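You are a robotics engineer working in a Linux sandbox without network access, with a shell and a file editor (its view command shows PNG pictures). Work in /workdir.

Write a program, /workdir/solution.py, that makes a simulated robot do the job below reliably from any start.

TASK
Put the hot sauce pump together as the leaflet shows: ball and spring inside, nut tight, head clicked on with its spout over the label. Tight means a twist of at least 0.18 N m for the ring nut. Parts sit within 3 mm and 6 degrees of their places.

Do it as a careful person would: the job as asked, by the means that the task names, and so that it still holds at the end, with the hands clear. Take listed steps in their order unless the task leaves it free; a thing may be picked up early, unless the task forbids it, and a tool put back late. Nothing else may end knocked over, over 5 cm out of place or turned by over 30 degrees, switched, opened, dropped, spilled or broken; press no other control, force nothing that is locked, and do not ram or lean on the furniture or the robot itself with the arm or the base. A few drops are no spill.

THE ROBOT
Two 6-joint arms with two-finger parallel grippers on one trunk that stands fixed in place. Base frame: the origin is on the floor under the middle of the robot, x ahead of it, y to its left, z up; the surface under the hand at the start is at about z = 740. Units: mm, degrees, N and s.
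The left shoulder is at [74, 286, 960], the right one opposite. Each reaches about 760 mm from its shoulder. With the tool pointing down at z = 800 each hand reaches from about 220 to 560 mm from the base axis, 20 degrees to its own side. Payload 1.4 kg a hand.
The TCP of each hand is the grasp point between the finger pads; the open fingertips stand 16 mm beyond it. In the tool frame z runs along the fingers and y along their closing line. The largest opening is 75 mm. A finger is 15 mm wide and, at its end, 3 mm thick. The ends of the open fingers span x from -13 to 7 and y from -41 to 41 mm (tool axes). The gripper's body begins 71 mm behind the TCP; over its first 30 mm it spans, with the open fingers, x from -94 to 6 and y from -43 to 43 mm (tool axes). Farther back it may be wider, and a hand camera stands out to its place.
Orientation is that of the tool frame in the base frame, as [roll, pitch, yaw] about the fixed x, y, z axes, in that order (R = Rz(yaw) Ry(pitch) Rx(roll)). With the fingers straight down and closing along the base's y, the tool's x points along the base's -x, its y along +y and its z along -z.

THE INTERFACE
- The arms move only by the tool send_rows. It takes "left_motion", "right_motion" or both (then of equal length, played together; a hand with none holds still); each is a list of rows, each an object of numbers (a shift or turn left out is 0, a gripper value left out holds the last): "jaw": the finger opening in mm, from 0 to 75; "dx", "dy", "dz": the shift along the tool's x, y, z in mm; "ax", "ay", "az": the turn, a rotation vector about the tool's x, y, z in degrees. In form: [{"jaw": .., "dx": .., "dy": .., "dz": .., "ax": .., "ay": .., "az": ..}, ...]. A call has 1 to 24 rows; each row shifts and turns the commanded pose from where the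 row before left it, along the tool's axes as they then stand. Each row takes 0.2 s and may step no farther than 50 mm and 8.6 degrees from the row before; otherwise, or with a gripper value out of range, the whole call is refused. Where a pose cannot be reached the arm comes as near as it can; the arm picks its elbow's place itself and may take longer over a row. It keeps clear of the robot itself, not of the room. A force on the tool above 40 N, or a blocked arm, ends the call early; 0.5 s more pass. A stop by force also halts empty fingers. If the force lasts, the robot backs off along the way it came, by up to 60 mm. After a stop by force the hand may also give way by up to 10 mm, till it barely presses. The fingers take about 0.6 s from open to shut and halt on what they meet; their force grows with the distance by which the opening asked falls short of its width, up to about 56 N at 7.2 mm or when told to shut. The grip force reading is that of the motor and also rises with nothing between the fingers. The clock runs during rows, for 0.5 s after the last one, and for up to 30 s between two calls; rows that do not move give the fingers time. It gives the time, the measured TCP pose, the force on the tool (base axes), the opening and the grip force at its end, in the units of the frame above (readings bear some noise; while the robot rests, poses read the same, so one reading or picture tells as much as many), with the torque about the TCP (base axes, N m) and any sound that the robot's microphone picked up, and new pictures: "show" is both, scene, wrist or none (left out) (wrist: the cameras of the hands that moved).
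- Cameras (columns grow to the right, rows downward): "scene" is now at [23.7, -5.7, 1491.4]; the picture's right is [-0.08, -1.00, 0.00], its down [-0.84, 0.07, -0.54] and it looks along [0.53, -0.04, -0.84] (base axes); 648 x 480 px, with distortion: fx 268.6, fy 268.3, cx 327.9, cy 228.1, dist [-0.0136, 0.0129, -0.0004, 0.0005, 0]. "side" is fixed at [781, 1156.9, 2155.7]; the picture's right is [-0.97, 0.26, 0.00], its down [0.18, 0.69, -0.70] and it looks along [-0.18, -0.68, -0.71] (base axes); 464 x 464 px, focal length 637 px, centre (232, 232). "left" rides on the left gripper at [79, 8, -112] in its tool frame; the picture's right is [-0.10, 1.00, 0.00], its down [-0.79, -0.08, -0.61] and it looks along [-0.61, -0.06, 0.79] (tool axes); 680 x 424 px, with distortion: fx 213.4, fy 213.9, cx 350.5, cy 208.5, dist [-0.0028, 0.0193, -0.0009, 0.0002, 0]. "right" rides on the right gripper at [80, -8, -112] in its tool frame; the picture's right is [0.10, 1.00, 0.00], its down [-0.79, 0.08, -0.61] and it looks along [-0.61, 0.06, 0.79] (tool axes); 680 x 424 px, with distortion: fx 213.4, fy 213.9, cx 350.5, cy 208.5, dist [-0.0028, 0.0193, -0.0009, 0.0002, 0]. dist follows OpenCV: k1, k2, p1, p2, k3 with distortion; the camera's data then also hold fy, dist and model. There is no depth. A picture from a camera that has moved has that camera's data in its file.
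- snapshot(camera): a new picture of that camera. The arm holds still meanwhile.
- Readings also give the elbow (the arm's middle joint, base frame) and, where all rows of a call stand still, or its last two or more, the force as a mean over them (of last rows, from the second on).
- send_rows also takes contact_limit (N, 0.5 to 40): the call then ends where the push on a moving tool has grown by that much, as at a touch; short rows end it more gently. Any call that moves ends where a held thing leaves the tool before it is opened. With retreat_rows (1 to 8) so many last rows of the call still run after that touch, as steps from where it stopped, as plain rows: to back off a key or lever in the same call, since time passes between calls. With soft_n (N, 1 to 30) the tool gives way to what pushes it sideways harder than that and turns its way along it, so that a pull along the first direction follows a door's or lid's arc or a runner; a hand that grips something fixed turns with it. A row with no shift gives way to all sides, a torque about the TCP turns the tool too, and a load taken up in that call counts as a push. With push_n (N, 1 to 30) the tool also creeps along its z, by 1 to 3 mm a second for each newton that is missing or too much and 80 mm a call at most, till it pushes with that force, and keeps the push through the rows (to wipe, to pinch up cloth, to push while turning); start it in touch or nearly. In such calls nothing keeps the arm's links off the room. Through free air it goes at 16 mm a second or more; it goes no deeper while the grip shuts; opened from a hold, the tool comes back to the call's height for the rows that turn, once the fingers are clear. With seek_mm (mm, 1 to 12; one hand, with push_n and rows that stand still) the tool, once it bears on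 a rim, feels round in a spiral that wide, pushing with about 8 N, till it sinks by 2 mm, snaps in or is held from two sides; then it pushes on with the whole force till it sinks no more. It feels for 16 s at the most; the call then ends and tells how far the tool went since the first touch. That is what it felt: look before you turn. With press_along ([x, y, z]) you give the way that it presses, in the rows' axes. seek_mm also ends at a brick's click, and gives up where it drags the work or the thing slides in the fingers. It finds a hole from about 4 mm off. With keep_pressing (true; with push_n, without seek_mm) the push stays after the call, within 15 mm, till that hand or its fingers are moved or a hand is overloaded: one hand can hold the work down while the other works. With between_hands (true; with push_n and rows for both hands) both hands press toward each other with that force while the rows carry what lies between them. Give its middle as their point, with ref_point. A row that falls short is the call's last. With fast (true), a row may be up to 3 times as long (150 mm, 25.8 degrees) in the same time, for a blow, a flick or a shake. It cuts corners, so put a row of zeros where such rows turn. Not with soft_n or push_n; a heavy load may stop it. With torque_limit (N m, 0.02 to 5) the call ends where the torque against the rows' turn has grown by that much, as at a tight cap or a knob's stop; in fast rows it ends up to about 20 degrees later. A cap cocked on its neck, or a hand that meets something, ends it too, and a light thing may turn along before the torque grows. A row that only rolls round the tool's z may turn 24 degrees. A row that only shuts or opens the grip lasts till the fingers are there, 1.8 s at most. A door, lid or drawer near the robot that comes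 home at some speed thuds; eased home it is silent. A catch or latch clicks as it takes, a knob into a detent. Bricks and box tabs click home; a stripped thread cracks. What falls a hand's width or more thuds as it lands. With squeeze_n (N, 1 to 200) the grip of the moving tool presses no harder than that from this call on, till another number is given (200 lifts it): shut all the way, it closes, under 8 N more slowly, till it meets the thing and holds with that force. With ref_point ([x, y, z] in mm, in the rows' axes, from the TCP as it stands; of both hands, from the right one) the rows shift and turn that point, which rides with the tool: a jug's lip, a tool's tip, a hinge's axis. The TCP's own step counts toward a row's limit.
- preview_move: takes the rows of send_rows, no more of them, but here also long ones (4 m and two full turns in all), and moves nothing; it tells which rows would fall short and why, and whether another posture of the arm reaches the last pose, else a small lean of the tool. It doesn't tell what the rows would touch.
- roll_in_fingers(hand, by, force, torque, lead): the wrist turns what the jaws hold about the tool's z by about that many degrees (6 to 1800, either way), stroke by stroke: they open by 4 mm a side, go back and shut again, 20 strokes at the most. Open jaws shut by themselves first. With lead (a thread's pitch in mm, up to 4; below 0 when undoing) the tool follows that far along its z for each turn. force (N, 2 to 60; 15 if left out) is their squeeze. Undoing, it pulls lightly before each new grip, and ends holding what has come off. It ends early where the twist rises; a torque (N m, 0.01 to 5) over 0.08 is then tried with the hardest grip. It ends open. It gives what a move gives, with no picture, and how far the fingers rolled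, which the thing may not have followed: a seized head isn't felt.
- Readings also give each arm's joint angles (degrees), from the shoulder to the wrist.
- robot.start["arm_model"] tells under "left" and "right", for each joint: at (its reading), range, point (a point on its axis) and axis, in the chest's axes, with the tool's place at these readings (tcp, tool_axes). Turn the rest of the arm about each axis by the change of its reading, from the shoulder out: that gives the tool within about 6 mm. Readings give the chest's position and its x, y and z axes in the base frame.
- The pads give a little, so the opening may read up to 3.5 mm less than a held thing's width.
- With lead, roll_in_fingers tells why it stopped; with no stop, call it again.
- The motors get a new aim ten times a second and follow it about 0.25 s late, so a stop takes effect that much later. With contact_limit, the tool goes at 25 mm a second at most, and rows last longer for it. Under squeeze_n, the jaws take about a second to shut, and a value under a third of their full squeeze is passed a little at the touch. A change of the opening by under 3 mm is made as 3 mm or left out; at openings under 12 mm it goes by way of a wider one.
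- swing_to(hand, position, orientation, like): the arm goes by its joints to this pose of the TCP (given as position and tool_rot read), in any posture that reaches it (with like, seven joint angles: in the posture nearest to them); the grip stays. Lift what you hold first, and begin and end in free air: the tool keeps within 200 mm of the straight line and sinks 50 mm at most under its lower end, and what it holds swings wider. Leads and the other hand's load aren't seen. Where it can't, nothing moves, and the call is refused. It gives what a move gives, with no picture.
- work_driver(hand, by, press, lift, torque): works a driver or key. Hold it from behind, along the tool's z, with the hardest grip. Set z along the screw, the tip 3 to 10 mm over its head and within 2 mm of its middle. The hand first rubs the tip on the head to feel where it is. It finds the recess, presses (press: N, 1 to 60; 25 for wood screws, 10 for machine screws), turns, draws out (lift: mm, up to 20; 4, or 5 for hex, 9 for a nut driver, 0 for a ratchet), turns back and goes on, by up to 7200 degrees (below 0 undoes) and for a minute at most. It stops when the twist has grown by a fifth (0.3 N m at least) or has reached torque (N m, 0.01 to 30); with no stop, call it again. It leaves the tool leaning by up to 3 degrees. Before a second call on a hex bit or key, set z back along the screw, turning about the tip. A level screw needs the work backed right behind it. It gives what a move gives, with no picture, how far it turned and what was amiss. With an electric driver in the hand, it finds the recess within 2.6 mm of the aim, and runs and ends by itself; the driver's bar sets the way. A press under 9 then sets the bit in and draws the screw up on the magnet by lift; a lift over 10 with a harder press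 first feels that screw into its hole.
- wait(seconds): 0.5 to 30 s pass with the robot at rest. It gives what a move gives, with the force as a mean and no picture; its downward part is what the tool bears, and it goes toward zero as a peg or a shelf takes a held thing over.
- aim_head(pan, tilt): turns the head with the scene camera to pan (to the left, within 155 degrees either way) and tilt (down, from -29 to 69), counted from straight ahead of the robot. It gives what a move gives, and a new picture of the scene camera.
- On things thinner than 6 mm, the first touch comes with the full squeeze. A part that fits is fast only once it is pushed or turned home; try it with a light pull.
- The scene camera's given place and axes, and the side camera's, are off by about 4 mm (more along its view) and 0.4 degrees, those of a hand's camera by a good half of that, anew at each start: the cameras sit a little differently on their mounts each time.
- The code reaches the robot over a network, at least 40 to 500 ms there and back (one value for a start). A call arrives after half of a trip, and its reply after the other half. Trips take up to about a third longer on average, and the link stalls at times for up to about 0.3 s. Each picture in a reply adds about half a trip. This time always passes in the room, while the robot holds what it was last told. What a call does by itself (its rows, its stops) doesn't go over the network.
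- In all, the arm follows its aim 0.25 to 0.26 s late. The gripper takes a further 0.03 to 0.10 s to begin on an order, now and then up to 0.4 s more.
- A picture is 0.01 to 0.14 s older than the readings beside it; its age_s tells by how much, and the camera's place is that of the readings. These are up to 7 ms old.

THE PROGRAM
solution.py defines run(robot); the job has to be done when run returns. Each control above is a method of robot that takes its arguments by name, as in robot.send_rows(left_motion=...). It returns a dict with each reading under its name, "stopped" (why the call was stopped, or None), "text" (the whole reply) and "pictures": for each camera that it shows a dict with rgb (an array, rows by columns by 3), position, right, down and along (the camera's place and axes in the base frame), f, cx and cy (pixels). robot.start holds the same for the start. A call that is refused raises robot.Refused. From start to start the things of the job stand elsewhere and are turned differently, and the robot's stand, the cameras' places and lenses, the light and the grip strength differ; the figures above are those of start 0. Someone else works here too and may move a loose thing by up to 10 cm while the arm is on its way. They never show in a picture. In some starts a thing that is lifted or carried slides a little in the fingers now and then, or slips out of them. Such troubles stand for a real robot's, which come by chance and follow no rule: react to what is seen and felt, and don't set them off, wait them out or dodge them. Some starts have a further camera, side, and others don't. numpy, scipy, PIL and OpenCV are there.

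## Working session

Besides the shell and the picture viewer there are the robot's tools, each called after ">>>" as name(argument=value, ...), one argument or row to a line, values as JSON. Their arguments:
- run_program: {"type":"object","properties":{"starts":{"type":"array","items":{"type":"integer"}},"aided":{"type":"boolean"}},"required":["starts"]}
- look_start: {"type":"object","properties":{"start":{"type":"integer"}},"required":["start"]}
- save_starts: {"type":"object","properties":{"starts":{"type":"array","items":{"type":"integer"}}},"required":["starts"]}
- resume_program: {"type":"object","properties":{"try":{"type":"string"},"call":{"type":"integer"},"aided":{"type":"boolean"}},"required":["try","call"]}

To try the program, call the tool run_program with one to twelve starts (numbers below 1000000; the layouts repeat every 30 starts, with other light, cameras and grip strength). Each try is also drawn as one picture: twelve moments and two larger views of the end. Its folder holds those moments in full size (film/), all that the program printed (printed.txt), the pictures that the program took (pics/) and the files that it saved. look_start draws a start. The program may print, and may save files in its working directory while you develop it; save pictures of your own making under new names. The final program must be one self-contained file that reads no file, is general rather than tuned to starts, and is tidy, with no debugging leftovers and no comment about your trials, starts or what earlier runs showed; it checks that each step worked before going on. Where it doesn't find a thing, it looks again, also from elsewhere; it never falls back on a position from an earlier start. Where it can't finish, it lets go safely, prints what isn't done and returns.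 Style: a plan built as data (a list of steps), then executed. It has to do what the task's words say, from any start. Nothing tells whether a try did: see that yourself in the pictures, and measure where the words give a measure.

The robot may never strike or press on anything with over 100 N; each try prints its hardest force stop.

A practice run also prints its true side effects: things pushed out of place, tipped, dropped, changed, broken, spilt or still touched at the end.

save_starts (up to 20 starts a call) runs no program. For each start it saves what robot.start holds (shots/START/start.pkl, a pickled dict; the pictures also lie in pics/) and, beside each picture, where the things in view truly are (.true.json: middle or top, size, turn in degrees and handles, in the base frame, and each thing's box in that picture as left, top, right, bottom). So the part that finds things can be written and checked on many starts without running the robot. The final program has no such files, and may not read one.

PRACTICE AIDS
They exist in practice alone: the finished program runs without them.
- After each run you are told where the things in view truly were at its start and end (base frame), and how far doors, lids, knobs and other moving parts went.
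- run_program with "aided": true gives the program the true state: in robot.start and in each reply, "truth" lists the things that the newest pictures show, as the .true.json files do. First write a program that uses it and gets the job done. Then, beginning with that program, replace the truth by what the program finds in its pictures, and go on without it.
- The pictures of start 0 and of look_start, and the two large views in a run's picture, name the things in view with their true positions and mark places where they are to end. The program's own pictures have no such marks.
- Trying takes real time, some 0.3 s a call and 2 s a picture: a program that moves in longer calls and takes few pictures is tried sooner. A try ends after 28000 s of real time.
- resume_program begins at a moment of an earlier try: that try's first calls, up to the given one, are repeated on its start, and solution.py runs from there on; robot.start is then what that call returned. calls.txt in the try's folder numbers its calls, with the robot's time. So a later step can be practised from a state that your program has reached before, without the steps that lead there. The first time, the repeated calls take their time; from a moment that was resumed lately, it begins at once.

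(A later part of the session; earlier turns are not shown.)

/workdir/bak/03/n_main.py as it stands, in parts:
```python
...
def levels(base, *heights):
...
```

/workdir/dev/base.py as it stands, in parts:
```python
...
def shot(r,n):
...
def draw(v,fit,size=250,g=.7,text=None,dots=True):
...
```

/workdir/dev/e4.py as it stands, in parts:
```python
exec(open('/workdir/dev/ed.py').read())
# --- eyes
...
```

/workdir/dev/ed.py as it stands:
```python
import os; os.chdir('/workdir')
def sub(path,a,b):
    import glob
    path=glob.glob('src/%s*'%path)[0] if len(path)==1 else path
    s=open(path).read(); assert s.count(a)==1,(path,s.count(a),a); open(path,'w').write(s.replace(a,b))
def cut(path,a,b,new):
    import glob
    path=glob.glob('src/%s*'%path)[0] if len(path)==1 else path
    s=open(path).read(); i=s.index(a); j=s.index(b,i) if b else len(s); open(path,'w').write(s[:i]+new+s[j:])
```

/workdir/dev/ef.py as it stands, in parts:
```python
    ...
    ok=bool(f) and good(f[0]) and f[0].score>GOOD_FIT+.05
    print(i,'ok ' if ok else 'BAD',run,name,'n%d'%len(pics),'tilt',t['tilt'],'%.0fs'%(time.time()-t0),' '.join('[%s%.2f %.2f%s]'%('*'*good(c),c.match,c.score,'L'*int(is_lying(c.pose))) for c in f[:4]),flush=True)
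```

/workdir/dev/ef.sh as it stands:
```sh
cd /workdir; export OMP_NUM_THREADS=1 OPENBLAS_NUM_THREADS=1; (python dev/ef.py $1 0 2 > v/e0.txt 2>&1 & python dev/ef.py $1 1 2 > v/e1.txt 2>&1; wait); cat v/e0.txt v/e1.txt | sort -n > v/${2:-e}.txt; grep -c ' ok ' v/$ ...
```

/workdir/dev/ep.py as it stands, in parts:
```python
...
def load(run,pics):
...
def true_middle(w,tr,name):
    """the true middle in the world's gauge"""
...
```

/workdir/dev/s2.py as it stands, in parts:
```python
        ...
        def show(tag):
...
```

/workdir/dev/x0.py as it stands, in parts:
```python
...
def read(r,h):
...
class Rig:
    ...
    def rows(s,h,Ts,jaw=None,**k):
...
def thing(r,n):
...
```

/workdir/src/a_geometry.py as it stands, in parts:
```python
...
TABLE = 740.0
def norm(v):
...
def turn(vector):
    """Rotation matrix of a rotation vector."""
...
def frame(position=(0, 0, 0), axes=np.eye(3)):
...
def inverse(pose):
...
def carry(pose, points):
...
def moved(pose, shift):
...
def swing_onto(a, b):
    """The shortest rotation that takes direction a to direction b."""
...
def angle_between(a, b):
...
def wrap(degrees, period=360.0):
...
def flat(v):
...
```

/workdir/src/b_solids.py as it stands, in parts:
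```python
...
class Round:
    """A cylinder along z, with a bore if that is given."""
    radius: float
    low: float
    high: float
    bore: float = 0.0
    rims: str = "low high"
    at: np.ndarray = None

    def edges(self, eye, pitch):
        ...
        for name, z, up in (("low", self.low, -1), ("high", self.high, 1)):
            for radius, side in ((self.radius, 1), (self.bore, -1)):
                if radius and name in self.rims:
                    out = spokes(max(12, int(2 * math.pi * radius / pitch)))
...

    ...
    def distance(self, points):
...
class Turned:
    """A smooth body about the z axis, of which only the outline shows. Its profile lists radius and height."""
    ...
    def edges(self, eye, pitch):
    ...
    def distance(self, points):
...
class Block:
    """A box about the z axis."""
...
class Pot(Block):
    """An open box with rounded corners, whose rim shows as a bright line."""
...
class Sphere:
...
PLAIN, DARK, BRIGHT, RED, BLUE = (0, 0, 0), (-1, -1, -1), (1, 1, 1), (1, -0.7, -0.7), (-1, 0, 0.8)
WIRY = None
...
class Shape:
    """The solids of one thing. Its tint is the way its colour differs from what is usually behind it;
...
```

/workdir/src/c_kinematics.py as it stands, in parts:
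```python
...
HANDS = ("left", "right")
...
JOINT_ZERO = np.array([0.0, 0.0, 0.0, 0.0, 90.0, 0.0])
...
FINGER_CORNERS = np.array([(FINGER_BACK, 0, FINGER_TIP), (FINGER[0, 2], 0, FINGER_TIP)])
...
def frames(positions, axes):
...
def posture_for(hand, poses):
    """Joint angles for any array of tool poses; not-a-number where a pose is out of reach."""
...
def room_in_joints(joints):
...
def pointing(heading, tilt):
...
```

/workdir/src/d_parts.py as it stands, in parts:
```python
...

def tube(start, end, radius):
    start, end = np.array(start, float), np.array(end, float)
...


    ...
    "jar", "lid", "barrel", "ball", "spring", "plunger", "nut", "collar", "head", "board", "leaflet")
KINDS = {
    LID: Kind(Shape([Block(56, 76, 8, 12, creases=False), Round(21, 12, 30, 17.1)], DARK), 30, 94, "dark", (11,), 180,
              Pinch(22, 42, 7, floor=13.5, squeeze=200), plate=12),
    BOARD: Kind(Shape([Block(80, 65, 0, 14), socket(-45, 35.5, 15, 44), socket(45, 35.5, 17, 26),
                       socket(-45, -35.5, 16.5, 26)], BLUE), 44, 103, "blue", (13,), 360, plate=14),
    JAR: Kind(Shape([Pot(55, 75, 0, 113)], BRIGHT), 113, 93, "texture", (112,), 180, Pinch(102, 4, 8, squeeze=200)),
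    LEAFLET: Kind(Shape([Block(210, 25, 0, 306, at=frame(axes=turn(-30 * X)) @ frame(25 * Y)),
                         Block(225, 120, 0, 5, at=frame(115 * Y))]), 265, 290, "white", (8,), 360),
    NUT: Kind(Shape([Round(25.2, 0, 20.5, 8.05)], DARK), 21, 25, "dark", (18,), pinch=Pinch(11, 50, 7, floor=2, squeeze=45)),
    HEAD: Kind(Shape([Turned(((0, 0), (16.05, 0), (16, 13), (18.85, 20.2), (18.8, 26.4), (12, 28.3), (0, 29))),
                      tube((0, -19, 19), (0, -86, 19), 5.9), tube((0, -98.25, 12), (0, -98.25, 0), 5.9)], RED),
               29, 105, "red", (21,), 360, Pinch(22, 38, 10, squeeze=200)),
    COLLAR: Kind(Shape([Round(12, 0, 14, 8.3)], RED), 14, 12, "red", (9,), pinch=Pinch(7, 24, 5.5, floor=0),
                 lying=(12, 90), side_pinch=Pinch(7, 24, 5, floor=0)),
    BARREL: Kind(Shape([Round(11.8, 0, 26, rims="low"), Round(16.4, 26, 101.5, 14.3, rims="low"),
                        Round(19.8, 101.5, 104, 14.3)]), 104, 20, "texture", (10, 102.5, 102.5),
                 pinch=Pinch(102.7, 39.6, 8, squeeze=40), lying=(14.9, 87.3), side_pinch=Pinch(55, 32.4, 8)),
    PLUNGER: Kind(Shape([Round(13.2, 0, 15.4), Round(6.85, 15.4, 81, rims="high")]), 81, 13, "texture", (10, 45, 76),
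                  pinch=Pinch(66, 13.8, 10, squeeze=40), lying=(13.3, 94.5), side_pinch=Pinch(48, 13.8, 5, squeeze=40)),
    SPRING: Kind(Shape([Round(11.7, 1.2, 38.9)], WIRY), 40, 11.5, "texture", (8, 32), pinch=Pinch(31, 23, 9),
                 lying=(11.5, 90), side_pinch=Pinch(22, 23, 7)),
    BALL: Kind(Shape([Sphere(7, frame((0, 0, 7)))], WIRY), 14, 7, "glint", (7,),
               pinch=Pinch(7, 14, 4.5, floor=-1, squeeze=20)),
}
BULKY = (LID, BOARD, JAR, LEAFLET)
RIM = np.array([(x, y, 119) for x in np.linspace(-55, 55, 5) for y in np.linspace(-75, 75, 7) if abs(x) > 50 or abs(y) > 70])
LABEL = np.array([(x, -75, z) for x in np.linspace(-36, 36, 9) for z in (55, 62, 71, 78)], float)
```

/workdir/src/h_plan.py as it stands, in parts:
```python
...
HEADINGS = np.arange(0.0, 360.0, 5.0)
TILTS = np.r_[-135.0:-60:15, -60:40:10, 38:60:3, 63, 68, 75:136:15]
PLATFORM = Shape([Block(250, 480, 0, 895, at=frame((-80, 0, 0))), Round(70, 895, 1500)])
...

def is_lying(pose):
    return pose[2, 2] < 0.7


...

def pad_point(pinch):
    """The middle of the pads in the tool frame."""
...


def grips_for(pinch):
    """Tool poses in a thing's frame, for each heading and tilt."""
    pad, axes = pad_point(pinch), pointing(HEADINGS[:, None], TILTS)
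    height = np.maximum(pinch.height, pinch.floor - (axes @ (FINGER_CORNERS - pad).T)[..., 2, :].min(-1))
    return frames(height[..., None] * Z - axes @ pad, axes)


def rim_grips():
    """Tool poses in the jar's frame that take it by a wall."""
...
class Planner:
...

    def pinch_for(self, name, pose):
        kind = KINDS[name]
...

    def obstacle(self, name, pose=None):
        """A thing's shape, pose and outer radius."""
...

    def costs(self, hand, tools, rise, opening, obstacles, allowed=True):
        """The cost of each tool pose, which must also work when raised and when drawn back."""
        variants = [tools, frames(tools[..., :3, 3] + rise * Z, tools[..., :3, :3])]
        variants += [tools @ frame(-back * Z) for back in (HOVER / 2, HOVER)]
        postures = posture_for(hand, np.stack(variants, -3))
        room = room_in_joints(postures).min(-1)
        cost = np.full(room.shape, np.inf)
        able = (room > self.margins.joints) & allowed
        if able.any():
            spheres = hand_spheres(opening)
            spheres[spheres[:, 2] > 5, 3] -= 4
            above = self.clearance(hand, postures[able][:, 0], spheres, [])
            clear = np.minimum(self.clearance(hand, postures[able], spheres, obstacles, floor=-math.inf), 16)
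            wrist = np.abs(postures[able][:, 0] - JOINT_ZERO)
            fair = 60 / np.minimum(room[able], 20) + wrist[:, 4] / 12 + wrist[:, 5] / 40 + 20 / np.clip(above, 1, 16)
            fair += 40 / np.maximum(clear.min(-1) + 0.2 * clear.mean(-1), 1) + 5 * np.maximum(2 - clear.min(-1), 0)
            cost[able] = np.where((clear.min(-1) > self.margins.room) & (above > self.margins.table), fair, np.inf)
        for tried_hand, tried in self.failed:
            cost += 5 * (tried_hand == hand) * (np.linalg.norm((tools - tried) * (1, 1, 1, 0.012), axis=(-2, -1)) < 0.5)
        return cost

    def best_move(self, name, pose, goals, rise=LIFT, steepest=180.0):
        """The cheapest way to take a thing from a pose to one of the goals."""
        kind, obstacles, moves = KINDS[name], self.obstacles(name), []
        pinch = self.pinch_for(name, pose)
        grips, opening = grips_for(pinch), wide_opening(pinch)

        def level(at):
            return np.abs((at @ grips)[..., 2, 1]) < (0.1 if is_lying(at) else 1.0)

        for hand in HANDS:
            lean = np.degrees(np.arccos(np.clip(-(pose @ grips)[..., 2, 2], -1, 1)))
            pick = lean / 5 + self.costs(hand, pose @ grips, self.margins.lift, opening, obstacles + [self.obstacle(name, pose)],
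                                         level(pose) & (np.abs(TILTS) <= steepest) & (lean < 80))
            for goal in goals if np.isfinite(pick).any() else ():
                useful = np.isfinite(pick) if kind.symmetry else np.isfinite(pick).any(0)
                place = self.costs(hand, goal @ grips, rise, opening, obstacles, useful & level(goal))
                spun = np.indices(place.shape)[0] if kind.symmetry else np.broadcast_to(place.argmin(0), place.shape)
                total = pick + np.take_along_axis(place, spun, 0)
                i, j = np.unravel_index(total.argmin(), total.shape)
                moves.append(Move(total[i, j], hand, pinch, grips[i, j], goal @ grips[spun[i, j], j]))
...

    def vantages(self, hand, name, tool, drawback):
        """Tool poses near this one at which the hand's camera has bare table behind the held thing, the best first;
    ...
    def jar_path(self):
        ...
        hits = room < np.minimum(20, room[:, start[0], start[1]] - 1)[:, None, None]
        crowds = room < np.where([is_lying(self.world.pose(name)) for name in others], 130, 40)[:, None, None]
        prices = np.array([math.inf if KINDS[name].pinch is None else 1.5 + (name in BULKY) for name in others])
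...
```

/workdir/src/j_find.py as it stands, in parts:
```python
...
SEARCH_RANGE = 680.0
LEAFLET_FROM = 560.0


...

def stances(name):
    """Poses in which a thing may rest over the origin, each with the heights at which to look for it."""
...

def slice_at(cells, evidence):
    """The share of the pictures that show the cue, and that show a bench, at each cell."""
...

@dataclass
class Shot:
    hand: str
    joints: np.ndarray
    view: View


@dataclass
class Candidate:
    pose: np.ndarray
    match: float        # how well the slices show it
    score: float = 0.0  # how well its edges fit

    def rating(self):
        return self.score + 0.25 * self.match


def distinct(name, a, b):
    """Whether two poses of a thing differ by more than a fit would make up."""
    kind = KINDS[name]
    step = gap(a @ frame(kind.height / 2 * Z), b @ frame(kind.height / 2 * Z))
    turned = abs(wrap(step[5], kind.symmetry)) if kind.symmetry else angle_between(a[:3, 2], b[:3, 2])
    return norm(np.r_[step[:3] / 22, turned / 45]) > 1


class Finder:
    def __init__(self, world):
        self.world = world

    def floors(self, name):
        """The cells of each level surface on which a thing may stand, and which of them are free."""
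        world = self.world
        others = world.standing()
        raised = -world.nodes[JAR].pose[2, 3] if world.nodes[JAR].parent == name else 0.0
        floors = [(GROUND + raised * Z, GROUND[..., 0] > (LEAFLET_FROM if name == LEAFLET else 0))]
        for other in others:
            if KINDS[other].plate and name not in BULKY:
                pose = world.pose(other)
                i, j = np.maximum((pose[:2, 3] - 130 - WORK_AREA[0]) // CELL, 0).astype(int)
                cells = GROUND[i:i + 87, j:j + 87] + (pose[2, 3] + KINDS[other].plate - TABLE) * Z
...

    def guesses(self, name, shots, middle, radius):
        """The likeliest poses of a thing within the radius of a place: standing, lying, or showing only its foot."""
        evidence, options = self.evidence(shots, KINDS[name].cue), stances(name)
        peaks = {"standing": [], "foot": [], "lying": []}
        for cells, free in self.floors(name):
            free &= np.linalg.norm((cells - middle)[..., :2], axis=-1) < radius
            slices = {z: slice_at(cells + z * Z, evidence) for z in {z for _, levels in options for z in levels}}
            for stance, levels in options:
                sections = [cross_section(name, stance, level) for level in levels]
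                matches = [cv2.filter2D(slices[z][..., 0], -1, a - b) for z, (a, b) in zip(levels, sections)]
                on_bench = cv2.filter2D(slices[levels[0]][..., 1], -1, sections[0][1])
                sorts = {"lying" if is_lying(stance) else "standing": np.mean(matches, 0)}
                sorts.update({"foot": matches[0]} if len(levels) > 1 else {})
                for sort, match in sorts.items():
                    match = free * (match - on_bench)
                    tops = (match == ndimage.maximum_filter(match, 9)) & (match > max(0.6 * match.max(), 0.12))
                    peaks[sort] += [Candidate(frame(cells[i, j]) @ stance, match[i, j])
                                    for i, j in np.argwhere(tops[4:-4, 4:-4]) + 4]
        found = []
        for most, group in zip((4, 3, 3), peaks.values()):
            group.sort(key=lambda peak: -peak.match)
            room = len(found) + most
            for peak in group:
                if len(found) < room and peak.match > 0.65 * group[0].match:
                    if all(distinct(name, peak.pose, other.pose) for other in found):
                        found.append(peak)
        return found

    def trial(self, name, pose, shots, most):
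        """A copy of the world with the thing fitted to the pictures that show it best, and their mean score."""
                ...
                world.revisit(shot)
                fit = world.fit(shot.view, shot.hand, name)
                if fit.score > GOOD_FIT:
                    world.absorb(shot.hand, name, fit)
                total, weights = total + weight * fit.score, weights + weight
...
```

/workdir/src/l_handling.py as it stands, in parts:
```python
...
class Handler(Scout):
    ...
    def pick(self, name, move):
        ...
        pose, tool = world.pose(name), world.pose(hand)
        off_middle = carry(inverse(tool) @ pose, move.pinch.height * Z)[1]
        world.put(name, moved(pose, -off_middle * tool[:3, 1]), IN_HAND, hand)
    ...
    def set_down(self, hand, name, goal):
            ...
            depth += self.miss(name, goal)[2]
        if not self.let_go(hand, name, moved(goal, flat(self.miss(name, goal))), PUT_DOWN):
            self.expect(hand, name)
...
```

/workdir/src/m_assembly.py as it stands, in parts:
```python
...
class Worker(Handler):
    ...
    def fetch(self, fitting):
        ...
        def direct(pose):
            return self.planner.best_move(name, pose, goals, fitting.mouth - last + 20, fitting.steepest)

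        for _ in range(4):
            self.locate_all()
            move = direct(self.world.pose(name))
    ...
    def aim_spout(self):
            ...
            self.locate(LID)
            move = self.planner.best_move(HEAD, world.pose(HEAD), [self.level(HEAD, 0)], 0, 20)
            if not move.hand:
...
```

```bash
cd /workdir && python - <<'P'
exec(open('/workdir/dev/ed.py').read())
sub('b','''    """A cylinder along z, with a bore if that is given."""
    radius: float
    low: float
    high: float
    bore: float = 0.0
    rims: str = "low high"
    at: np.ndarray = None
''','''    """A cylinder along z, with a bore if that is given. Rims and mouths name the ends whose outer and inner edges show."""
    radius: float
    low: float
    high: float
    bore: float = 0.0
    rims: str = "low high"
    mouths: str = ""
    at: np.ndarray = None
''')
sub('b','''            for radius, side in ((self.radius, 1), (self.bore, -1)):
                if radius and name in self.rims:''','''            for radius, side, shown in ((self.radius, 1, self.rims), (self.bore, -1, self.mouths or self.rims)):
                if radius and name in shown:''')
cut('d','@dataclass\nclass Pinch','def tube','''@dataclass
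class Pinch:
    height: float               # where on the thing's axis the pads take it
    width: float
    depth: float                # how far behind the fingertips that point lies
    floor: float = 1.0          # the fingertips stay above this height
    squeeze: float = 30.0
    out: float = 0.0            # how far along the spout that point lies instead

    def point(self):
        return self.height * Z - self.out * Y


@dataclass
class Stance:
    """A way to put a thing on a level surface."""
    levels: tuple               # the heights at which it is looked for then, the lowest first
    pinches: tuple = ()
    tilt: float = 0.0           # about its x
    height: float = 0.0         # of its foot's middle
    topples: bool = False       # let go in this stance, it falls upright


@dataclass
class Kind:
    shape: Shape
    height: float
    radius: float
    cue: str                    # what makes it stand out from the table
    stances: list               # upright first, then each one a regrip farther from that
    symmetry: float = 0.0       # the turn about z that maps it onto itself; 0: any
    plate: float = 0.0          # the height of a flat top on which other things may stand

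    @property
    def pinch(self):
        return next(iter(self.stances[0].pinches), None)


''')
cut('d','KINDS = {','BULKY =','''KINDS = {
    LID: Kind(Shape([Block(56, 76, 8, 12, creases=False), Round(21, 12, 30, 17.1)], DARK), 30, 94, "dark",
              [Stance((11,), [Pinch(22, 42, 7, floor=13.5, squeeze=200)])], symmetry=180, plate=12),
    BOARD: Kind(Shape([Block(80, 65, 0, 14), socket(-45, 35.5, 15, 44), socket(45, 35.5, 17, 26),
                       socket(-45, -35.5, 16.5, 26)], BLUE), 44, 103, "blue", [Stance((13,))], symmetry=360, plate=14),
    JAR: Kind(Shape([Pot(55, 75, 0, 113)], BRIGHT), 113, 93, "texture",
              [Stance((112,), [Pinch(102, 4, 8, squeeze=200)])], symmetry=180),
    LEAFLET: Kind(Shape([Block(210, 25, 0, 306, at=frame(axes=turn(-30 * X)) @ frame(25 * Y)),
                         Block(225, 120, 0, 5, at=frame(115 * Y))]), 265, 290, "white", [Stance((8,))], symmetry=360),
    NUT: Kind(Shape([Round(25.2, 0, 20.5, 21.5, mouths="low"), Round(22, 17, 20.5, 8.05, "", "low high")], DARK), 21, 25, "dark",
              [Stance((18,), [Pinch(11, 50, 7, floor=2, squeeze=45)]),
               Stance((25,), [Pinch(10, 50, 7, floor=2, squeeze=45)], 90, 25.2),
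               Stance((18,), [Pinch(8, 50, 7, floor=-9, squeeze=45)], 180, 20.5)]),
    HEAD: Kind(Shape([Turned(((0, 0), (16.05, 0), (16, 13), (18.85, 20.2), (18.8, 26.4), (12, 28.3), (0, 29))),
                      Round(10, 0, 10, 7.3, "", "low"), tube((0, -19, 19), (0, -86, 19), 5.9),
                      tube((0, -98.25, 12), (0, -98.25, 0), 5.9)], RED), 29, 105, "red",
               [Stance((21,), [Pinch(22, 38, 10, squeeze=200)]),
                Stance((), (), -50, 13, topples=True),
                Stance((9,), [Pinch(13, 11.8, 7, floor=-9, squeeze=45, out=95), Pinch(6, 32, 6, floor=-9)], 177, 29)],
               symmetry=360),
    COLLAR: Kind(Shape([Round(12, 0, 14, 8.3)], RED), 14, 12, "red",
                 [Stance((9,), [Pinch(7, 24, 5.5, floor=0)]), Stance((10,), [Pinch(7, 24, 5, floor=0)], 90, 12)]),
    BARREL: Kind(Shape([Round(11.8, 0, 26, rims="low"), Round(16.4, 26, 101.5, 14.3, rims="low"),
                        Round(19.8, 101.5, 104, 14.3)]), 104, 20, "texture",
                 [Stance((10, 102.5, 102.5), [Pinch(102.7, 39.6, 8, squeeze=40)]),
                  Stance((13,), [Pinch(55, 32.4, 8)], 87.3, 14.9)]),
    PLUNGER: Kind(Shape([Round(13.2, 0, 15.4), Round(6.85, 15.4, 81, rims="high")]), 81, 13, "texture",
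                  [Stance((10, 45, 76), [Pinch(66, 13.8, 10, squeeze=40)]),
                   Stance((11,), [Pinch(48, 13.8, 5, squeeze=40)], 94.5, 13.3)]),
    SPRING: Kind(Shape([Round(11.7, 1.2, 38.9)], WIRY), 40, 11.5, "texture",
                 [Stance((8, 32), [Pinch(31, 23, 9)]), Stance((10,), [Pinch(22, 23, 7)], 90, 11.5)]),
    BALL: Kind(Shape([Sphere(7, frame((0, 0, 7)))], WIRY), 14, 7, "glint",
               [Stance((7,), [Pinch(7, 14, 4.5, floor=-1, squeeze=20)])]),
}
''')
cut('h','def is_lying','def pad_point','''def is_fallen(pose):
    return pose[2, 2] < 0.7


def stance_of(name, pose):
    return min(KINDS[name].stances, key=lambda stance: abs(abs(stance.tilt) - angle_between(pose[:3, 2], Z)))


def stance_pose(name, stance):
    """The pose of a thing that has its middle over the origin."""
    axes = turn(stance.tilt * X)
    return frame(stance.height * Z - flat(axes[:, 2]) * KINDS[name].height / 2, axes)


def on_table(pose):
    """The pose stood upright on the table."""
    return frame(flat(pose[:3, 3]) + TABLE * Z, swing_onto(pose[:3, 2], Z) @ pose[:3, :3])


def at_rest(name, pose):
    """The pose in which a thing ends when it is let go on the table."""
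    return on_table(pose) if stance_of(name, pose).topples else pose


''')
sub('h','''    pad, axes = pad_point(pinch), pointing(HEADINGS[:, None], TILTS)
    height = np.maximum(pinch.height, pinch.floor - (axes @ (FINGER_CORNERS - pad).T)[..., 2, :].min(-1))
    return frames(height[..., None] * Z - axes @ pad, axes)''','''    pad, axes = pad_point(pinch), pointing(np.array((90, 270) if pinch.out else HEADINGS)[:, None], TILTS)
    too_low = pinch.floor - pinch.height - (axes @ (FINGER_CORNERS - pad).T)[..., 2, :].min(-1)
    return frames(pinch.point() + np.maximum(too_low, 0)[..., None] * Z - axes @ pad, axes)''')
sub('h','TILTS = np.r_[-135.0:-60:15, -60:40:10, 38:60:3, 63, 68, 75:136:15]','TILTS = np.r_[-165.0, -150, -140:-120:5, -120:-60:15, -60:40:10, 38:60:3, 63, 68, 75:120:15, 120:141:5, 150:181:15]')
cut('h','    def pinch_for','    def obstacle(','''    def pinches_for(self, name, pose):
        kind = KINDS[name]
        if self.margins is TIGHT and kind.height > 15 and not is_fallen(pose):
            return [replace(kind.pinch, height=0.6 * kind.pinch.height + 0.4 * kind.height, depth=5)]
        return stance_of(name, pose).pinches

''')
cut('h','    def costs(','    def vantages(','''    def costs(self, hand, tools, rise, opening, obstacles, allowed=True):
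        """The cost of each tool pose, which must also work when raised and when drawn back."""
        cost = np.full(tools.shape[:-2], np.inf)
        able = allowed & (tools[..., 2, 2] < 0.2)
        variants = [tools[able], frames(tools[able][:, :3, 3] + rise * Z, tools[able][:, :3, :3])]
        variants += [tools[able] @ frame(-back * Z) for back in (HOVER / 2, HOVER)]
        postures = posture_for(hand, np.stack(variants, -3))
        room = room_in_joints(postures).min(-1)
        able[able] = roomy = room > self.margins.joints
        if roomy.any():
            postures, spheres = postures[roomy], hand_spheres(opening)
            spheres[spheres[:, 2] > 5, 3] -= 4
            above = self.clearance(hand, postures[:, 0], spheres, [])
            clear = np.minimum(self.clearance(hand, postures, spheres, obstacles, floor=-math.inf), 16)
            wrist = np.abs(postures[:, 0] - JOINT_ZERO)
            fair = 60 / np.minimum(room[roomy], 20) + wrist[:, 4] / 12 + wrist[:, 5] / 40 + 20 / np.clip(above, 1, 16)
            fair += 40 / np.maximum(clear.min(-1) + 0.2 * clear.mean(-1), 1) + 5 * np.maximum(2 - clear.min(-1), 0)
            cost[able] = np.where((clear.min(-1) > self.margins.room) & (above > self.margins.table), fair, np.inf)
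        for tried_hand, tried in self.failed:
            cost += 5 * (tried_hand == hand) * (np.linalg.norm((tools - tried) * (1, 1, 1, 0.012), axis=(-2, -1)) < 0.5)
        return cost

    def takings(self, name, pose, steepest=180.0):
        """For each hand and pinch that can take a thing from a pose: these, the grips and their costs."""
        obstacles, found = self.obstacles(name) + [self.obstacle(name, pose)], []
        for hand, pinch in itertools.product(HANDS, self.pinches_for(name, pose)):
            grips = grips_for(pinch)
            lean = np.degrees(np.arccos(np.clip(-(pose @ grips)[..., 2, 2], -1, 1)))
            allowed = closes_level(pose, grips) & (np.abs(TILTS) <= steepest) & (lean < 80)
            costs = lean / 5 + self.costs(hand, pose @ grips, self.margins.lift, wide_opening(pinch), obstacles, allowed)
            if np.isfinite(costs).any():
                found.append((hand, pinch, grips, costs))
        return found

    def best_move(self, name, takings, goals, rise=LIFT):
        """The cheapest way to bring a thing to one of the goals."""
        symmetry, obstacles, moves = KINDS[name].symmetry, self.obstacles(name), []
        for (hand, pinch, grips, pick), goal in itertools.product(takings, goals):
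            useful = closes_level(goal, grips) & (np.isfinite(pick) if symmetry else np.isfinite(pick).any(0))
            place = self.costs(hand, goal @ grips, rise, wide_opening(pinch), obstacles, useful)
            spun = np.indices(place.shape)[0] if symmetry else np.broadcast_to(place.argmin(0), place.shape)
            total = pick + np.take_along_axis(place, spun, 0)
            i, j = np.unravel_index(total.argmin(), total.shape)
            moves.append(Move(total[i, j], hand, pinch, grips[i, j], goal @ grips[spun[i, j], j]))
        return cheapest(moves)

    def free_spots(self, name, stance, hands, reserved=()):
        """Lists of poses in which a thing may be put at one free place each, the handiest places first."""
        obstacles = self.obstacles(name) + list(reserved)
        room = np.min([shape.distance(carry(inverse(pose), SPOTS + z * Z)) for shape, pose, _ in obstacles for z in (7, 100)], 0)
        stretch = np.min([np.abs(reach_to(hand, SPOTS) - 320) for hand in hands], 0)
        cost = np.linalg.norm(SPOTS - self.world.pose(name)[:3, 3], axis=1) / 250 + (stretch / 70) ** 2
        period, taken = 360 if stance.tilt % 180 else KINDS[name].symmetry or 1, []
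        for spot in SPOTS[np.argsort(cost + 150 / np.clip(room, 1, 110))]:
            if all(norm(spot - other) > 40 for other in taken) and len(taken) < 40:
                poses = [frame(spot, turn(yaw * Z)) @ stance_pose(name, stance) for yaw in np.arange(0, period, 30)]
                footprints = [thing_spheres(name, at_rest(name, pose)) for pose in poses]
                poses = [pose for pose, spheres in zip(poses, footprints)
                         if (spheres[:, 0] - spheres[:, 3]).min() > TABLE_FRONT and room_around(spheres, obstacles) > 22]
                if poses:
                    taken.append(spot)
                    yield poses

    def relay(self, name, hands, onward=lambda pose: 0.0, reserved=()):
        """The best move to a free place near these hands; onward gives the cost of going on from there.
        A fallen thing is stood up, or else put so that it can be stood up in the fewest further moves."""
        pose, stances, next_goals = self.world.pose(name), KINDS[name].stances, []
        takings = self.takings(name, pose)

        def further(goal):
            if is_fallen(at_rest(name, goal)):
                return self.best_move(name, self.takings(name, goal), next_goals).cost
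            return onward(at_rest(name, goal))

        for stance in stances[:stances.index(stance_of(name, pose)) + 1] if takings else ():
            spots, moves = partial(self.free_spots, name, stance, hands, reserved), []
            for goals in spots():
                for some in [[goal] for goal in goals] if stance.tilt else [goals]:
                    move = self.best_move(name, takings, some)
                    if move.hand:
                        move.cost += min(further(move.goal()), 100.0) + 0.4 * len(moves)
                        moves.append(move)
                if sum(move.cost < 100 for move in moves) >= 4:
                    break
            if moves:
                return cheapest(moves)
            next_goals = [goal for goals in itertools.islice(spots(), 5) for goal in goals]
        return Move()

    def resting_place(self, hand, name):
        """A pose on the table to which a hand can bring what it holds."""
        held, obstacles = self.world.nodes[name].pose, self.obstacles()
        for stance in KINDS[name].stances:
            for goals in self.free_spots(name, stance, [hand]):
                spins = (0,) if KINDS[name].symmetry else HEADINGS
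                goals = np.array([goal @ frame(axes=turn(spin * Z)) for goal in goals for spin in spins])
                costs = self.costs(hand, goals @ inverse(held), LIFT, OPEN, obstacles, closes_level(goals, inverse(held)))
                if np.isfinite(costs.min()):
                    return goals[costs.argmin()]
        raise Trouble(f"there is no place to put the {name} down")

''')
sub('h','''def rim_grips():''','''def closes_level(poses, grips):
    """Whether the fingers close along a level line, as they must on a fallen thing."""
    return np.abs((poses @ grips)[..., 2, 1]) < np.where(is_fallen(poses), 0.1, 1.0)


def rim_grips():''')
sub('h','return pose[2, 2] < 0.7','return pose[..., 2, 2] < 0.7')
sub('h','[is_lying(self.world.pose(name)) for','[is_fallen(self.world.pose(name)) for')
sub('m','''self.planner.best_move(name, pose, goals, fitting.mouth - last + 20, fitting.steepest)''','''self.planner.best_move(name, self.planner.takings(name, pose, fitting.steepest), goals, fitting.mouth - last + 20)''')
sub('m','''self.planner.best_move(HEAD, world.pose(HEAD), [self.level(HEAD, 0)], 0, 20)''','''self.planner.best_move(HEAD, self.planner.takings(HEAD, world.pose(HEAD), 20), [self.level(HEAD, 0)], 0)''')
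sub('m','''        for _ in range(4):
            self.locate_all()''','''        for _ in range(6):
            self.locate_all()''')
sub('l','carry(inverse(tool) @ pose, move.pinch.height * Z)[1]','carry(inverse(tool) @ pose, move.pinch.point())[1]')
sub('l','self.let_go(hand, name, moved(goal, flat(self.miss(name, goal))), PUT_DOWN)','self.let_go(hand, name, at_rest(name, moved(goal, flat(self.miss(name, goal)))), PUT_DOWN)')
cut('j','def stances(name)','def slice_at','''def poses_in(name, stance):
    """The poses in which a thing may rest over the origin in a stance."""
    yaws = np.arange(0, 360, 15) if stance.tilt % 180 and name != HEAD else np.arange(0, KINDS[name].symmetry or 1, 7.5)
    return [frame(axes=turn(yaw * Z)) @ stance_pose(name, stance) for yaw in (LEAFLET_YAWS if name == LEAFLET else yaws)]


def cross_section(name, pose, level):
    """Weights that compare a slice's cells within the thing with those around it."""
    kind = KINDS[name]
    reach = int((max(kind.radius, kind.height / 2 * is_fallen(pose)) + 24) / CELL)
    cells = CELL * np.stack(np.mgrid[-reach:reach + 1, -reach:reach + 1], -1)
    shape = Shape(kind.shape.solids[:1]) if name in BULKY else kind.shape
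    outside = shape.distance(carry(inverse(pose), np.dstack([cells, np.full(cells.shape[:2], level)])))
    within, around = outside < 1, (outside > 7) & (outside < 17)
    return (within / within.sum()).astype(np.float32), (around / around.sum()).astype(np.float32)


''')
sub('j','LEAFLET_FROM = 560.0','LEAFLET_FROM = 560.0\nLEAFLET_YAWS = np.arange(-125, -55, 2.5)')
sub('j','''    turned = abs(wrap(step[5], kind.symmetry)) if kind.symmetry else angle_between(a[:3, 2], b[:3, 2])
''','''    turned = max(abs(wrap(step[5], kind.symmetry)) if kind.symmetry else 0, angle_between(a[:3, 2], b[:3, 2]))
''')
cut('j','    def guesses(','    def trial(','''    def guesses(self, name, shots, middle, radius):
        """The likeliest poses of a thing within the radius of a place: in each stance, or showing only its foot."""
        evidence, peaks = self.evidence(shots, KINDS[name].cue), {}
        stances = [stance for stance in KINDS[name].stances if stance.levels]
        for cells, free in self.floors(name):
            free &= np.linalg.norm((cells - middle)[..., :2], axis=-1) < radius
            slices = {z: slice_at(cells + z * Z, evidence) for z in {z for stance in stances for z in stance.levels}}
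            for stance, pose in ((stance, pose) for stance in stances for pose in poses_in(name, stance)):
                sections = [cross_section(name, pose, level) for level in stance.levels]
                matches = [cv2.filter2D(slices[z][..., 0], -1, a - b) for z, (a, b) in zip(stance.levels, sections)]
                on_bench = cv2.filter2D(slices[stance.levels[0]][..., 1], -1, sections[0][1])
                sorts = {stance.tilt: np.mean(matches, 0)} | ({"foot": matches[0]} if len(matches) > 1 else {})
                for sort, match in sorts.items():
                    match = free * (match - on_bench)
                    tops = (match == ndimage.maximum_filter(match, 9)) & (match > max(0.6 * match.max(), 0.12))
                    peaks.setdefault(sort, []).extend(Candidate(frame(cells[i, j]) @ pose, match[i, j])
                                                      for i, j in np.argwhere(tops[4:-4, 4:-4]) + 4)
        found = []
        for group in peaks.values():
            group.sort(key=lambda peak: -peak.match)
            room = len(found) + 4
            for peak in group:
                if len(found) < room and peak.match > 0.65 * group[0].match:
                    if all(distinct(name, peak.pose, other.pose) for other in found):
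                        found.append(peak)
        return found

''')
P
sed -i 's/is_lying/is_fallen/g' dev/*.py; sed -i "s/'L'\*int(is_fallen(c.pose))/'LI'[int(c.pose[2,2]<-.7)]*int(is_fallen(c.pose))/" dev/ef.py;  sed -i "s/'L'\*int(is_fallen(x.pose))/'LI'[int(x.pose[2,2]<-.7)]*int(is_fallen(x.pose))/" dev/fd.py; sed -i "s/' L'\*int(is_fallen(c.pose))/(' L',' I')[int(c.pose[2,2]<-.7)]*int(is_fallen(c.pose))/" dev/hook.py; bash dev/ef.sh nut,head; grep " ok " v/e.txt | cut -c1-130
```

```text
31
0 BAD 026:31 nut n5 tilt 0 2s [0.48 0.54L] [0.49 0.53L] [0.37 0.35L] [0.34 0.31]
1 BAD 026:31 nut n9 tilt 0 3s [0.43 0.22L] [0.42 0.19L] [0.49 0.17L] [0.29 0.18]
51 BAD 031:82 head n5 tilt 0 3s [0.64 0.80] [0.48 0.44] [0.63 0.38I] [0.48 0.23I]
54 BAD 031:86 nut n5 tilt 0 2s [0.40 0.28L] [0.38 0.21L] [0.41 0.18L] [0.40 0.16L]
55 BAD 031:86 nut n9 tilt 0 4s [0.45 0.15L] [0.45 0.13L] [0.43 0.12L] [0.43 0.11L]
56 BAD 032:82 head n5 tilt 0 3s [0.64 0.79] [0.48 0.44] [0.63 0.37I] [0.49 0.23I]
57 BAD 032:82 head n5 tilt 177 4s [0.58 0.81I] [0.45 0.81I] [0.41 0.50I] [0.39 0.46]
76 BAD 033:77 nut n5 tilt 164 4s [0.48 0.33] [*0.48 0.31I] [0.51 0.20L] [0.41 0.22I]
77 BAD 033:77 nut n9 tilt 164 4s [0.49 0.32] [*0.49 0.30I] [0.44 0.20I] [0.44 0.20]
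101 BAD 033:83 nut n5 tilt 180 2s [0.85 0.59] [*0.85 0.59I] [0.66 0.39L] [0.65 0.31L]
58 ok  032:82 head n9 tilt 177 4s [*0.61 0.86I] [*0.45 0.85I] [0.45 0.54] [0.45 0.47I]
59 ok  032:82 head n5 tilt 177 3s [*0.67 0.84I] [0.65 0.49] [0.43 0.34]
60 ok  032:82 head n9 tilt 177 4s [*0.67 0.85I] [*0.45 0.85I] [0.45 0.54I] [0.59 0.49]
61 ok  032:82 head n5 tilt 177 3s [*0.68 0.84I] [*0.46 0.84I] [0.45 0.56I] [0.66 0.48]
62 ok  032:82 head n9 tilt 177 4s [*0.68 0.85I] [*0.45 0.85I] [0.46 0.54I] [0.60 0.50]
63 ok  032:82 head n5 tilt 177 4s [*0.69 0.84I] [*0.46 0.84I] [0.45 0.57I] [0.67 0.48]
64 ok  032:82 head n9 tilt 177 4s [*0.68 0.85I] [*0.45 0.85I] [0.46 0.54I] [0.60 0.50]
65 ok  032:82 head n5 tilt 177 3s [*0.69 0.84I] [*0.47 0.84I] [0.66 0.50] [0.44 0.34]
66 ok  032:82 head n9 tilt 177 4s [*0.68 0.85I] [*0.48 0.85I] [0.61 0.52] [0.46 0.54I]
67 ok  032:82 head n5 tilt 177 3s [*0.69 0.83I] [*0.51 0.83I] [0.46 0.57I] [0.66 0.50]
68 ok  032:82 head n9 tilt 177 3s [*0.68 0.85I] [*0.49 0.85I] [0.46 0.54I] [0.47 0.52]
69 ok  032:82 head n5 tilt 177 3s [*0.68 0.84I] [*0.48 0.85I] [0.45 0.57I] [0.65 0.50]
70 ok  032:82 head n9 tilt 177 3s [*0.67 0.85I] [*0.48 0.86I] [0.60 0.52] [0.46 0.54I]
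73 ok  033:77 head n5 tilt 0 2s [*0.89 0.74] [0.89 0.47I]
74 ok  033:77 head n5 tilt 0 2s [*0.89 0.71] [0.93 0.45I]
75 ok  033:77 head n5 tilt 0 2s [*0.78 0.74] [0.70 0.42I]
98 ok  033:83 head n5 tilt 177 2s [*0.85 0.76I] [0.71 0.58]
99 ok  033:83 nut n5 tilt 0 2s [*0.93 0.65] [0.93 0.20I] [0.69 0.22L] [0.68 0.21L]
100 ok  033:83 nut n5 tilt 0 2s [*0.87 0.65] [0.87 0.40I] [0.67 0.22L] [0.66 0.22L]
122 ok  033:87 head n5 tilt 0 3s [*0.90 0.83] [0.84 0.52I]
123 ok  033:87 head n5 tilt 177 3s [*0.82 0.86I] [0.68 0.41] [0.45 0.25] [0.45 0.16]
124 ok  033:87 head n9 tilt 177 4s [*0.83 0.86I] [0.69 0.41] [0.45 0.22] [0.45 0.21]
125 ok  033:87 nut n5 tilt 0 2s [*0.82 0.70] [0.82 0.42I] [0.61 0.32L] [0.66 0.23L]
126 ok  033:87 nut n5 tilt 0 2s [*0.82 0.70] [0.82 0.46I] [0.60 0.34L] [0.63 0.27L]
127 ok  033:87 nut n5 tilt 0 2s [*0.81 0.67] [0.81 0.30I] [0.61 0.26L] [0.60 0.22L]
151 ok  033:88 head n5 tilt 0 2s [*0.87 0.77] [0.89 0.50I]
152 ok  033:88 head n5 tilt 0 2s [*0.84 0.79] [0.85 0.48I]
153 ok  033:88 head n5 tilt 0 2s [*0.83 0.79] [0.75 0.49I]
154 ok  033:88 nut n5 tilt 0 2s [*0.47 0.71] [0.47 0.35I] [0.38 0.28L] [0.38 0.27L]
155 ok  033:88 nut n5 tilt 0 2s [*0.83 0.68] [0.83 0.23I] [0.62 0.23L] [0.61 0.20L]
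156 ok  033:88 nut n5 tilt 0 2s [*0.81 0.70] [0.81 0.25I] [0.63 0.24L] [0.62 0.22L]
```

```bash
cd /workdir && cat > dev/eh.py <<'P'
# eh.py idx:cand ... : fits of a candidate in the episode's pictures
__name__='x'; exec(open('/workdir/dev/ep.py').read())
E=pickle.load(open('/workdir/dev/ep.pkl','rb')); rows=[]; S=230
for a in sys.argv[1:]:
    i,k=map(int,a.split(':'))
    run,name,pics,old=E[i]; w,shots,tr=load(run,pics); p=true_middle(w,tr,name); ims=[]
    F=Finder(w); f=F.candidates(name,shots,p+(40,30,0),NEARBY); print(a,name,p.round(),f[k],f[k].pose[:3,2]); F.accept(name,f[k].pose,shots)
    for sh in sorted(shots,key=lambda sh:norm(w.camera_at(sh)[:3,3]-p)):
        w.revisit(sh); fit=w.fit(sh.view,sh.hand,name)
        if fit.edges is not None and len(fit.edges.points)>5 and len(ims)<6: ims.append(draw(sh.view,fit,S,.6,'%s %.2f'%(a,fit.score)))
    while len(ims)<6: ims.append(np.zeros((S,S,3),np.uint8))
    rows.append(np.hstack(ims))
cv2.imwrite('/workdir/v/a.png',np.vstack(rows))
P
python dev/eh.py 101:0 101:1 125:0 0:0
```

```text
101:0 nut [ 599. -353.  751.] (606 -350 740 m0.85 s0.59) [0. 0. 1.]
101:1 nut [ 599. -353.  751.] (603 -349 760 m0.85 s0.59 I) [-0.  0. -1.]
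125:0 nut [572. -93. 750.] (576 -95 739 m0.82 s0.70) [0. 0. 1.]
0:0 nut [313.  47. 880.] (372 66 765 m0.48 s0.54 L) [ 0.99 -0.11  0.  ]
```

View /workdir/v/a.png

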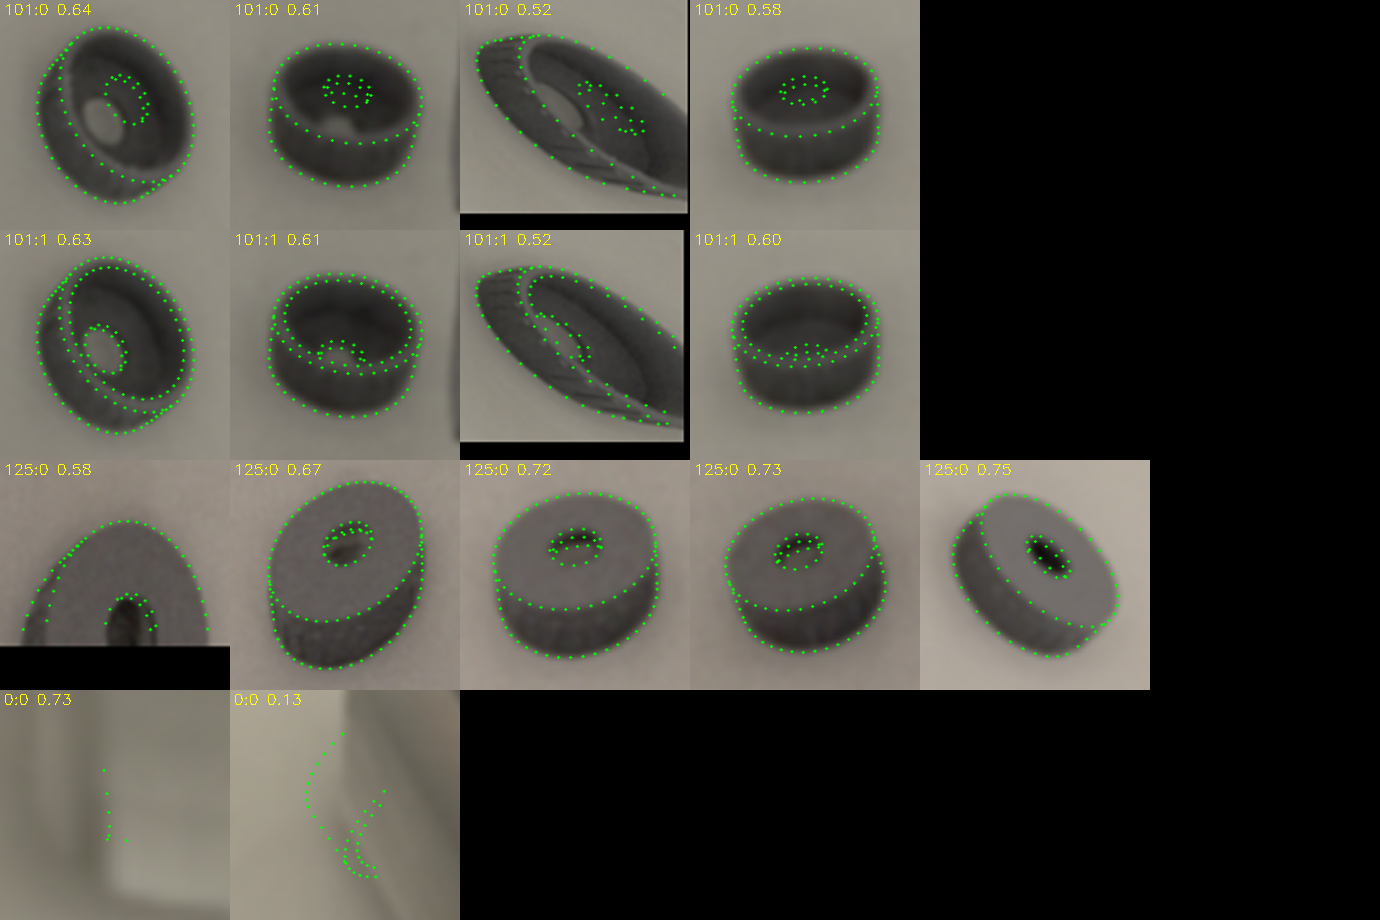

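```bash
cd /workdir && python - <<'P'
exec(open('/workdir/dev/ed.py').read())
sub('d','Round(22, 17, 20.5, 8.05, "", "low high")','Round(22, 17, 20.5, 8.05, "", "high")')
sub('j','''                fit = world.fit(shot.view, shot.hand, name)
''','''                fit = world.fit(shot.view, shot.hand, name)
                weight = min(weight, fit.edges.share ** 2 * nearness(norm(fit.pose[:3, 3]))) if fit.score else weight
''')
P
bash dev/ef.sh nut; grep " ok " v/e.txt | cut -c1-130; python dev/eg.py 80 42 87 115 117 137 89 72
```

```text
8
0 BAD 026:31 nut n5 tilt 0 1s [0.49 0.48L] [0.48 0.37L] [0.34 0.28] [0.37 0.23L]
1 BAD 026:31 nut n9 tilt 0 3s [0.43 0.21L] [0.42 0.19L] [0.49 0.16L] [0.46 0.15L]
54 BAD 031:86 nut n5 tilt 0 2s [0.40 0.28L] [0.38 0.21L] [0.35 0.18] [0.41 0.15L]
55 BAD 031:86 nut n9 tilt 0 4s [0.45 0.14L] [0.45 0.13L] [0.43 0.12L] [0.25 0.17]
76 BAD 033:77 nut n5 tilt 164 4s [0.48 0.34] [*0.48 0.34I] [0.41 0.26] [0.41 0.23I]
77 BAD 033:77 nut n9 tilt 164 4s [0.49 0.34] [*0.49 0.32I] [0.44 0.20I] [0.44 0.20]
101 BAD 033:83 nut n5 tilt 180 1s [0.85 0.63] [*0.85 0.61I] [0.66 0.39L] [0.65 0.31L]
99 ok  033:83 nut n5 tilt 0 2s [*0.93 0.69] [0.93 0.22I] [0.69 0.22L] [0.68 0.21L]
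100 ok  033:83 nut n5 tilt 0 2s [*0.87 0.67] [0.87 0.43I] [0.67 0.22L] [0.66 0.22L]
125 ok  033:87 nut n5 tilt 0 2s [*0.82 0.74] [0.82 0.52I] [0.61 0.31L] [0.66 0.23L]
126 ok  033:87 nut n5 tilt 0 2s [*0.82 0.74] [0.82 0.51I] [0.60 0.35L] [0.63 0.28L]
127 ok  033:87 nut n5 tilt 0 2s [*0.81 0.70] [0.81 0.34I] [0.61 0.27L] [0.62 0.22L]
154 ok  033:88 nut n5 tilt 0 2s [*0.47 0.76] [0.47 0.52I] [0.38 0.28L] [0.38 0.28L]
155 ok  033:88 nut n5 tilt 0 2s [*0.83 0.71] [0.83 0.31I] [0.62 0.22L] [0.61 0.20L]
156 ok  033:88 nut n5 tilt 0 2s [*0.81 0.73] [0.81 0.23I] [0.63 0.23L] [0.62 0.22L]
42 029:54 plunger [168, 169, 170, 171, 172] {'centre': [442.0, -359.0, 751.0], 'foot_top_z': [729.0, 773.0], 'tilt': 95, 'yaw': 160.0}
87 033:77 barrel [247, 248, 249, 250, 251, 252, 253, 254, 255] {'centre': [527.0, -380.0, 757.0], 'foot_top_z': [727.0, 787.0], 'tilt': 87, 'yaw': 82.0}
115 033:83 spring [258, 259, 260, 261, 262, 263, 264, 265, 266] {'centre': [481.0, -157.0, 765.0], 'foot_top_z': [749.0, 782.0], 'tilt': 90, 'yaw': 4.0}
117 033:83 spring [290, 291, 292, 293, 294, 295, 296, 297, 298] {'centre': [484.0, -154.0, 765.0], 'foot_top_z': [749.0, 782.0], 'tilt': 90, 'yaw': 4.0}
137 033:87 barrel [239, 240, 241, 242, 243] {'centre': [374.0, -230.0, 757.0], 'foot_top_z': [728.0, 787.0], 'tilt': 87, 'yaw': -22.0}
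89 033:77 spring [279, 280, 281, 282, 283, 284, 285, 286, 287] {'centre': [555.0, -151.0, 790.0], 'foot_top_z': [767.0, 812.0], 'tilt': 10, 'yaw': -100.0}
72 033:77 lid [76, 77, 78, 79, 80, 81, 82, 83, 84] {'centre': [552.0, -95.0, 767.0], 'foot_top_z': [739.0, 795.0], 'tilt': 10, 'yaw': -121.0}
```

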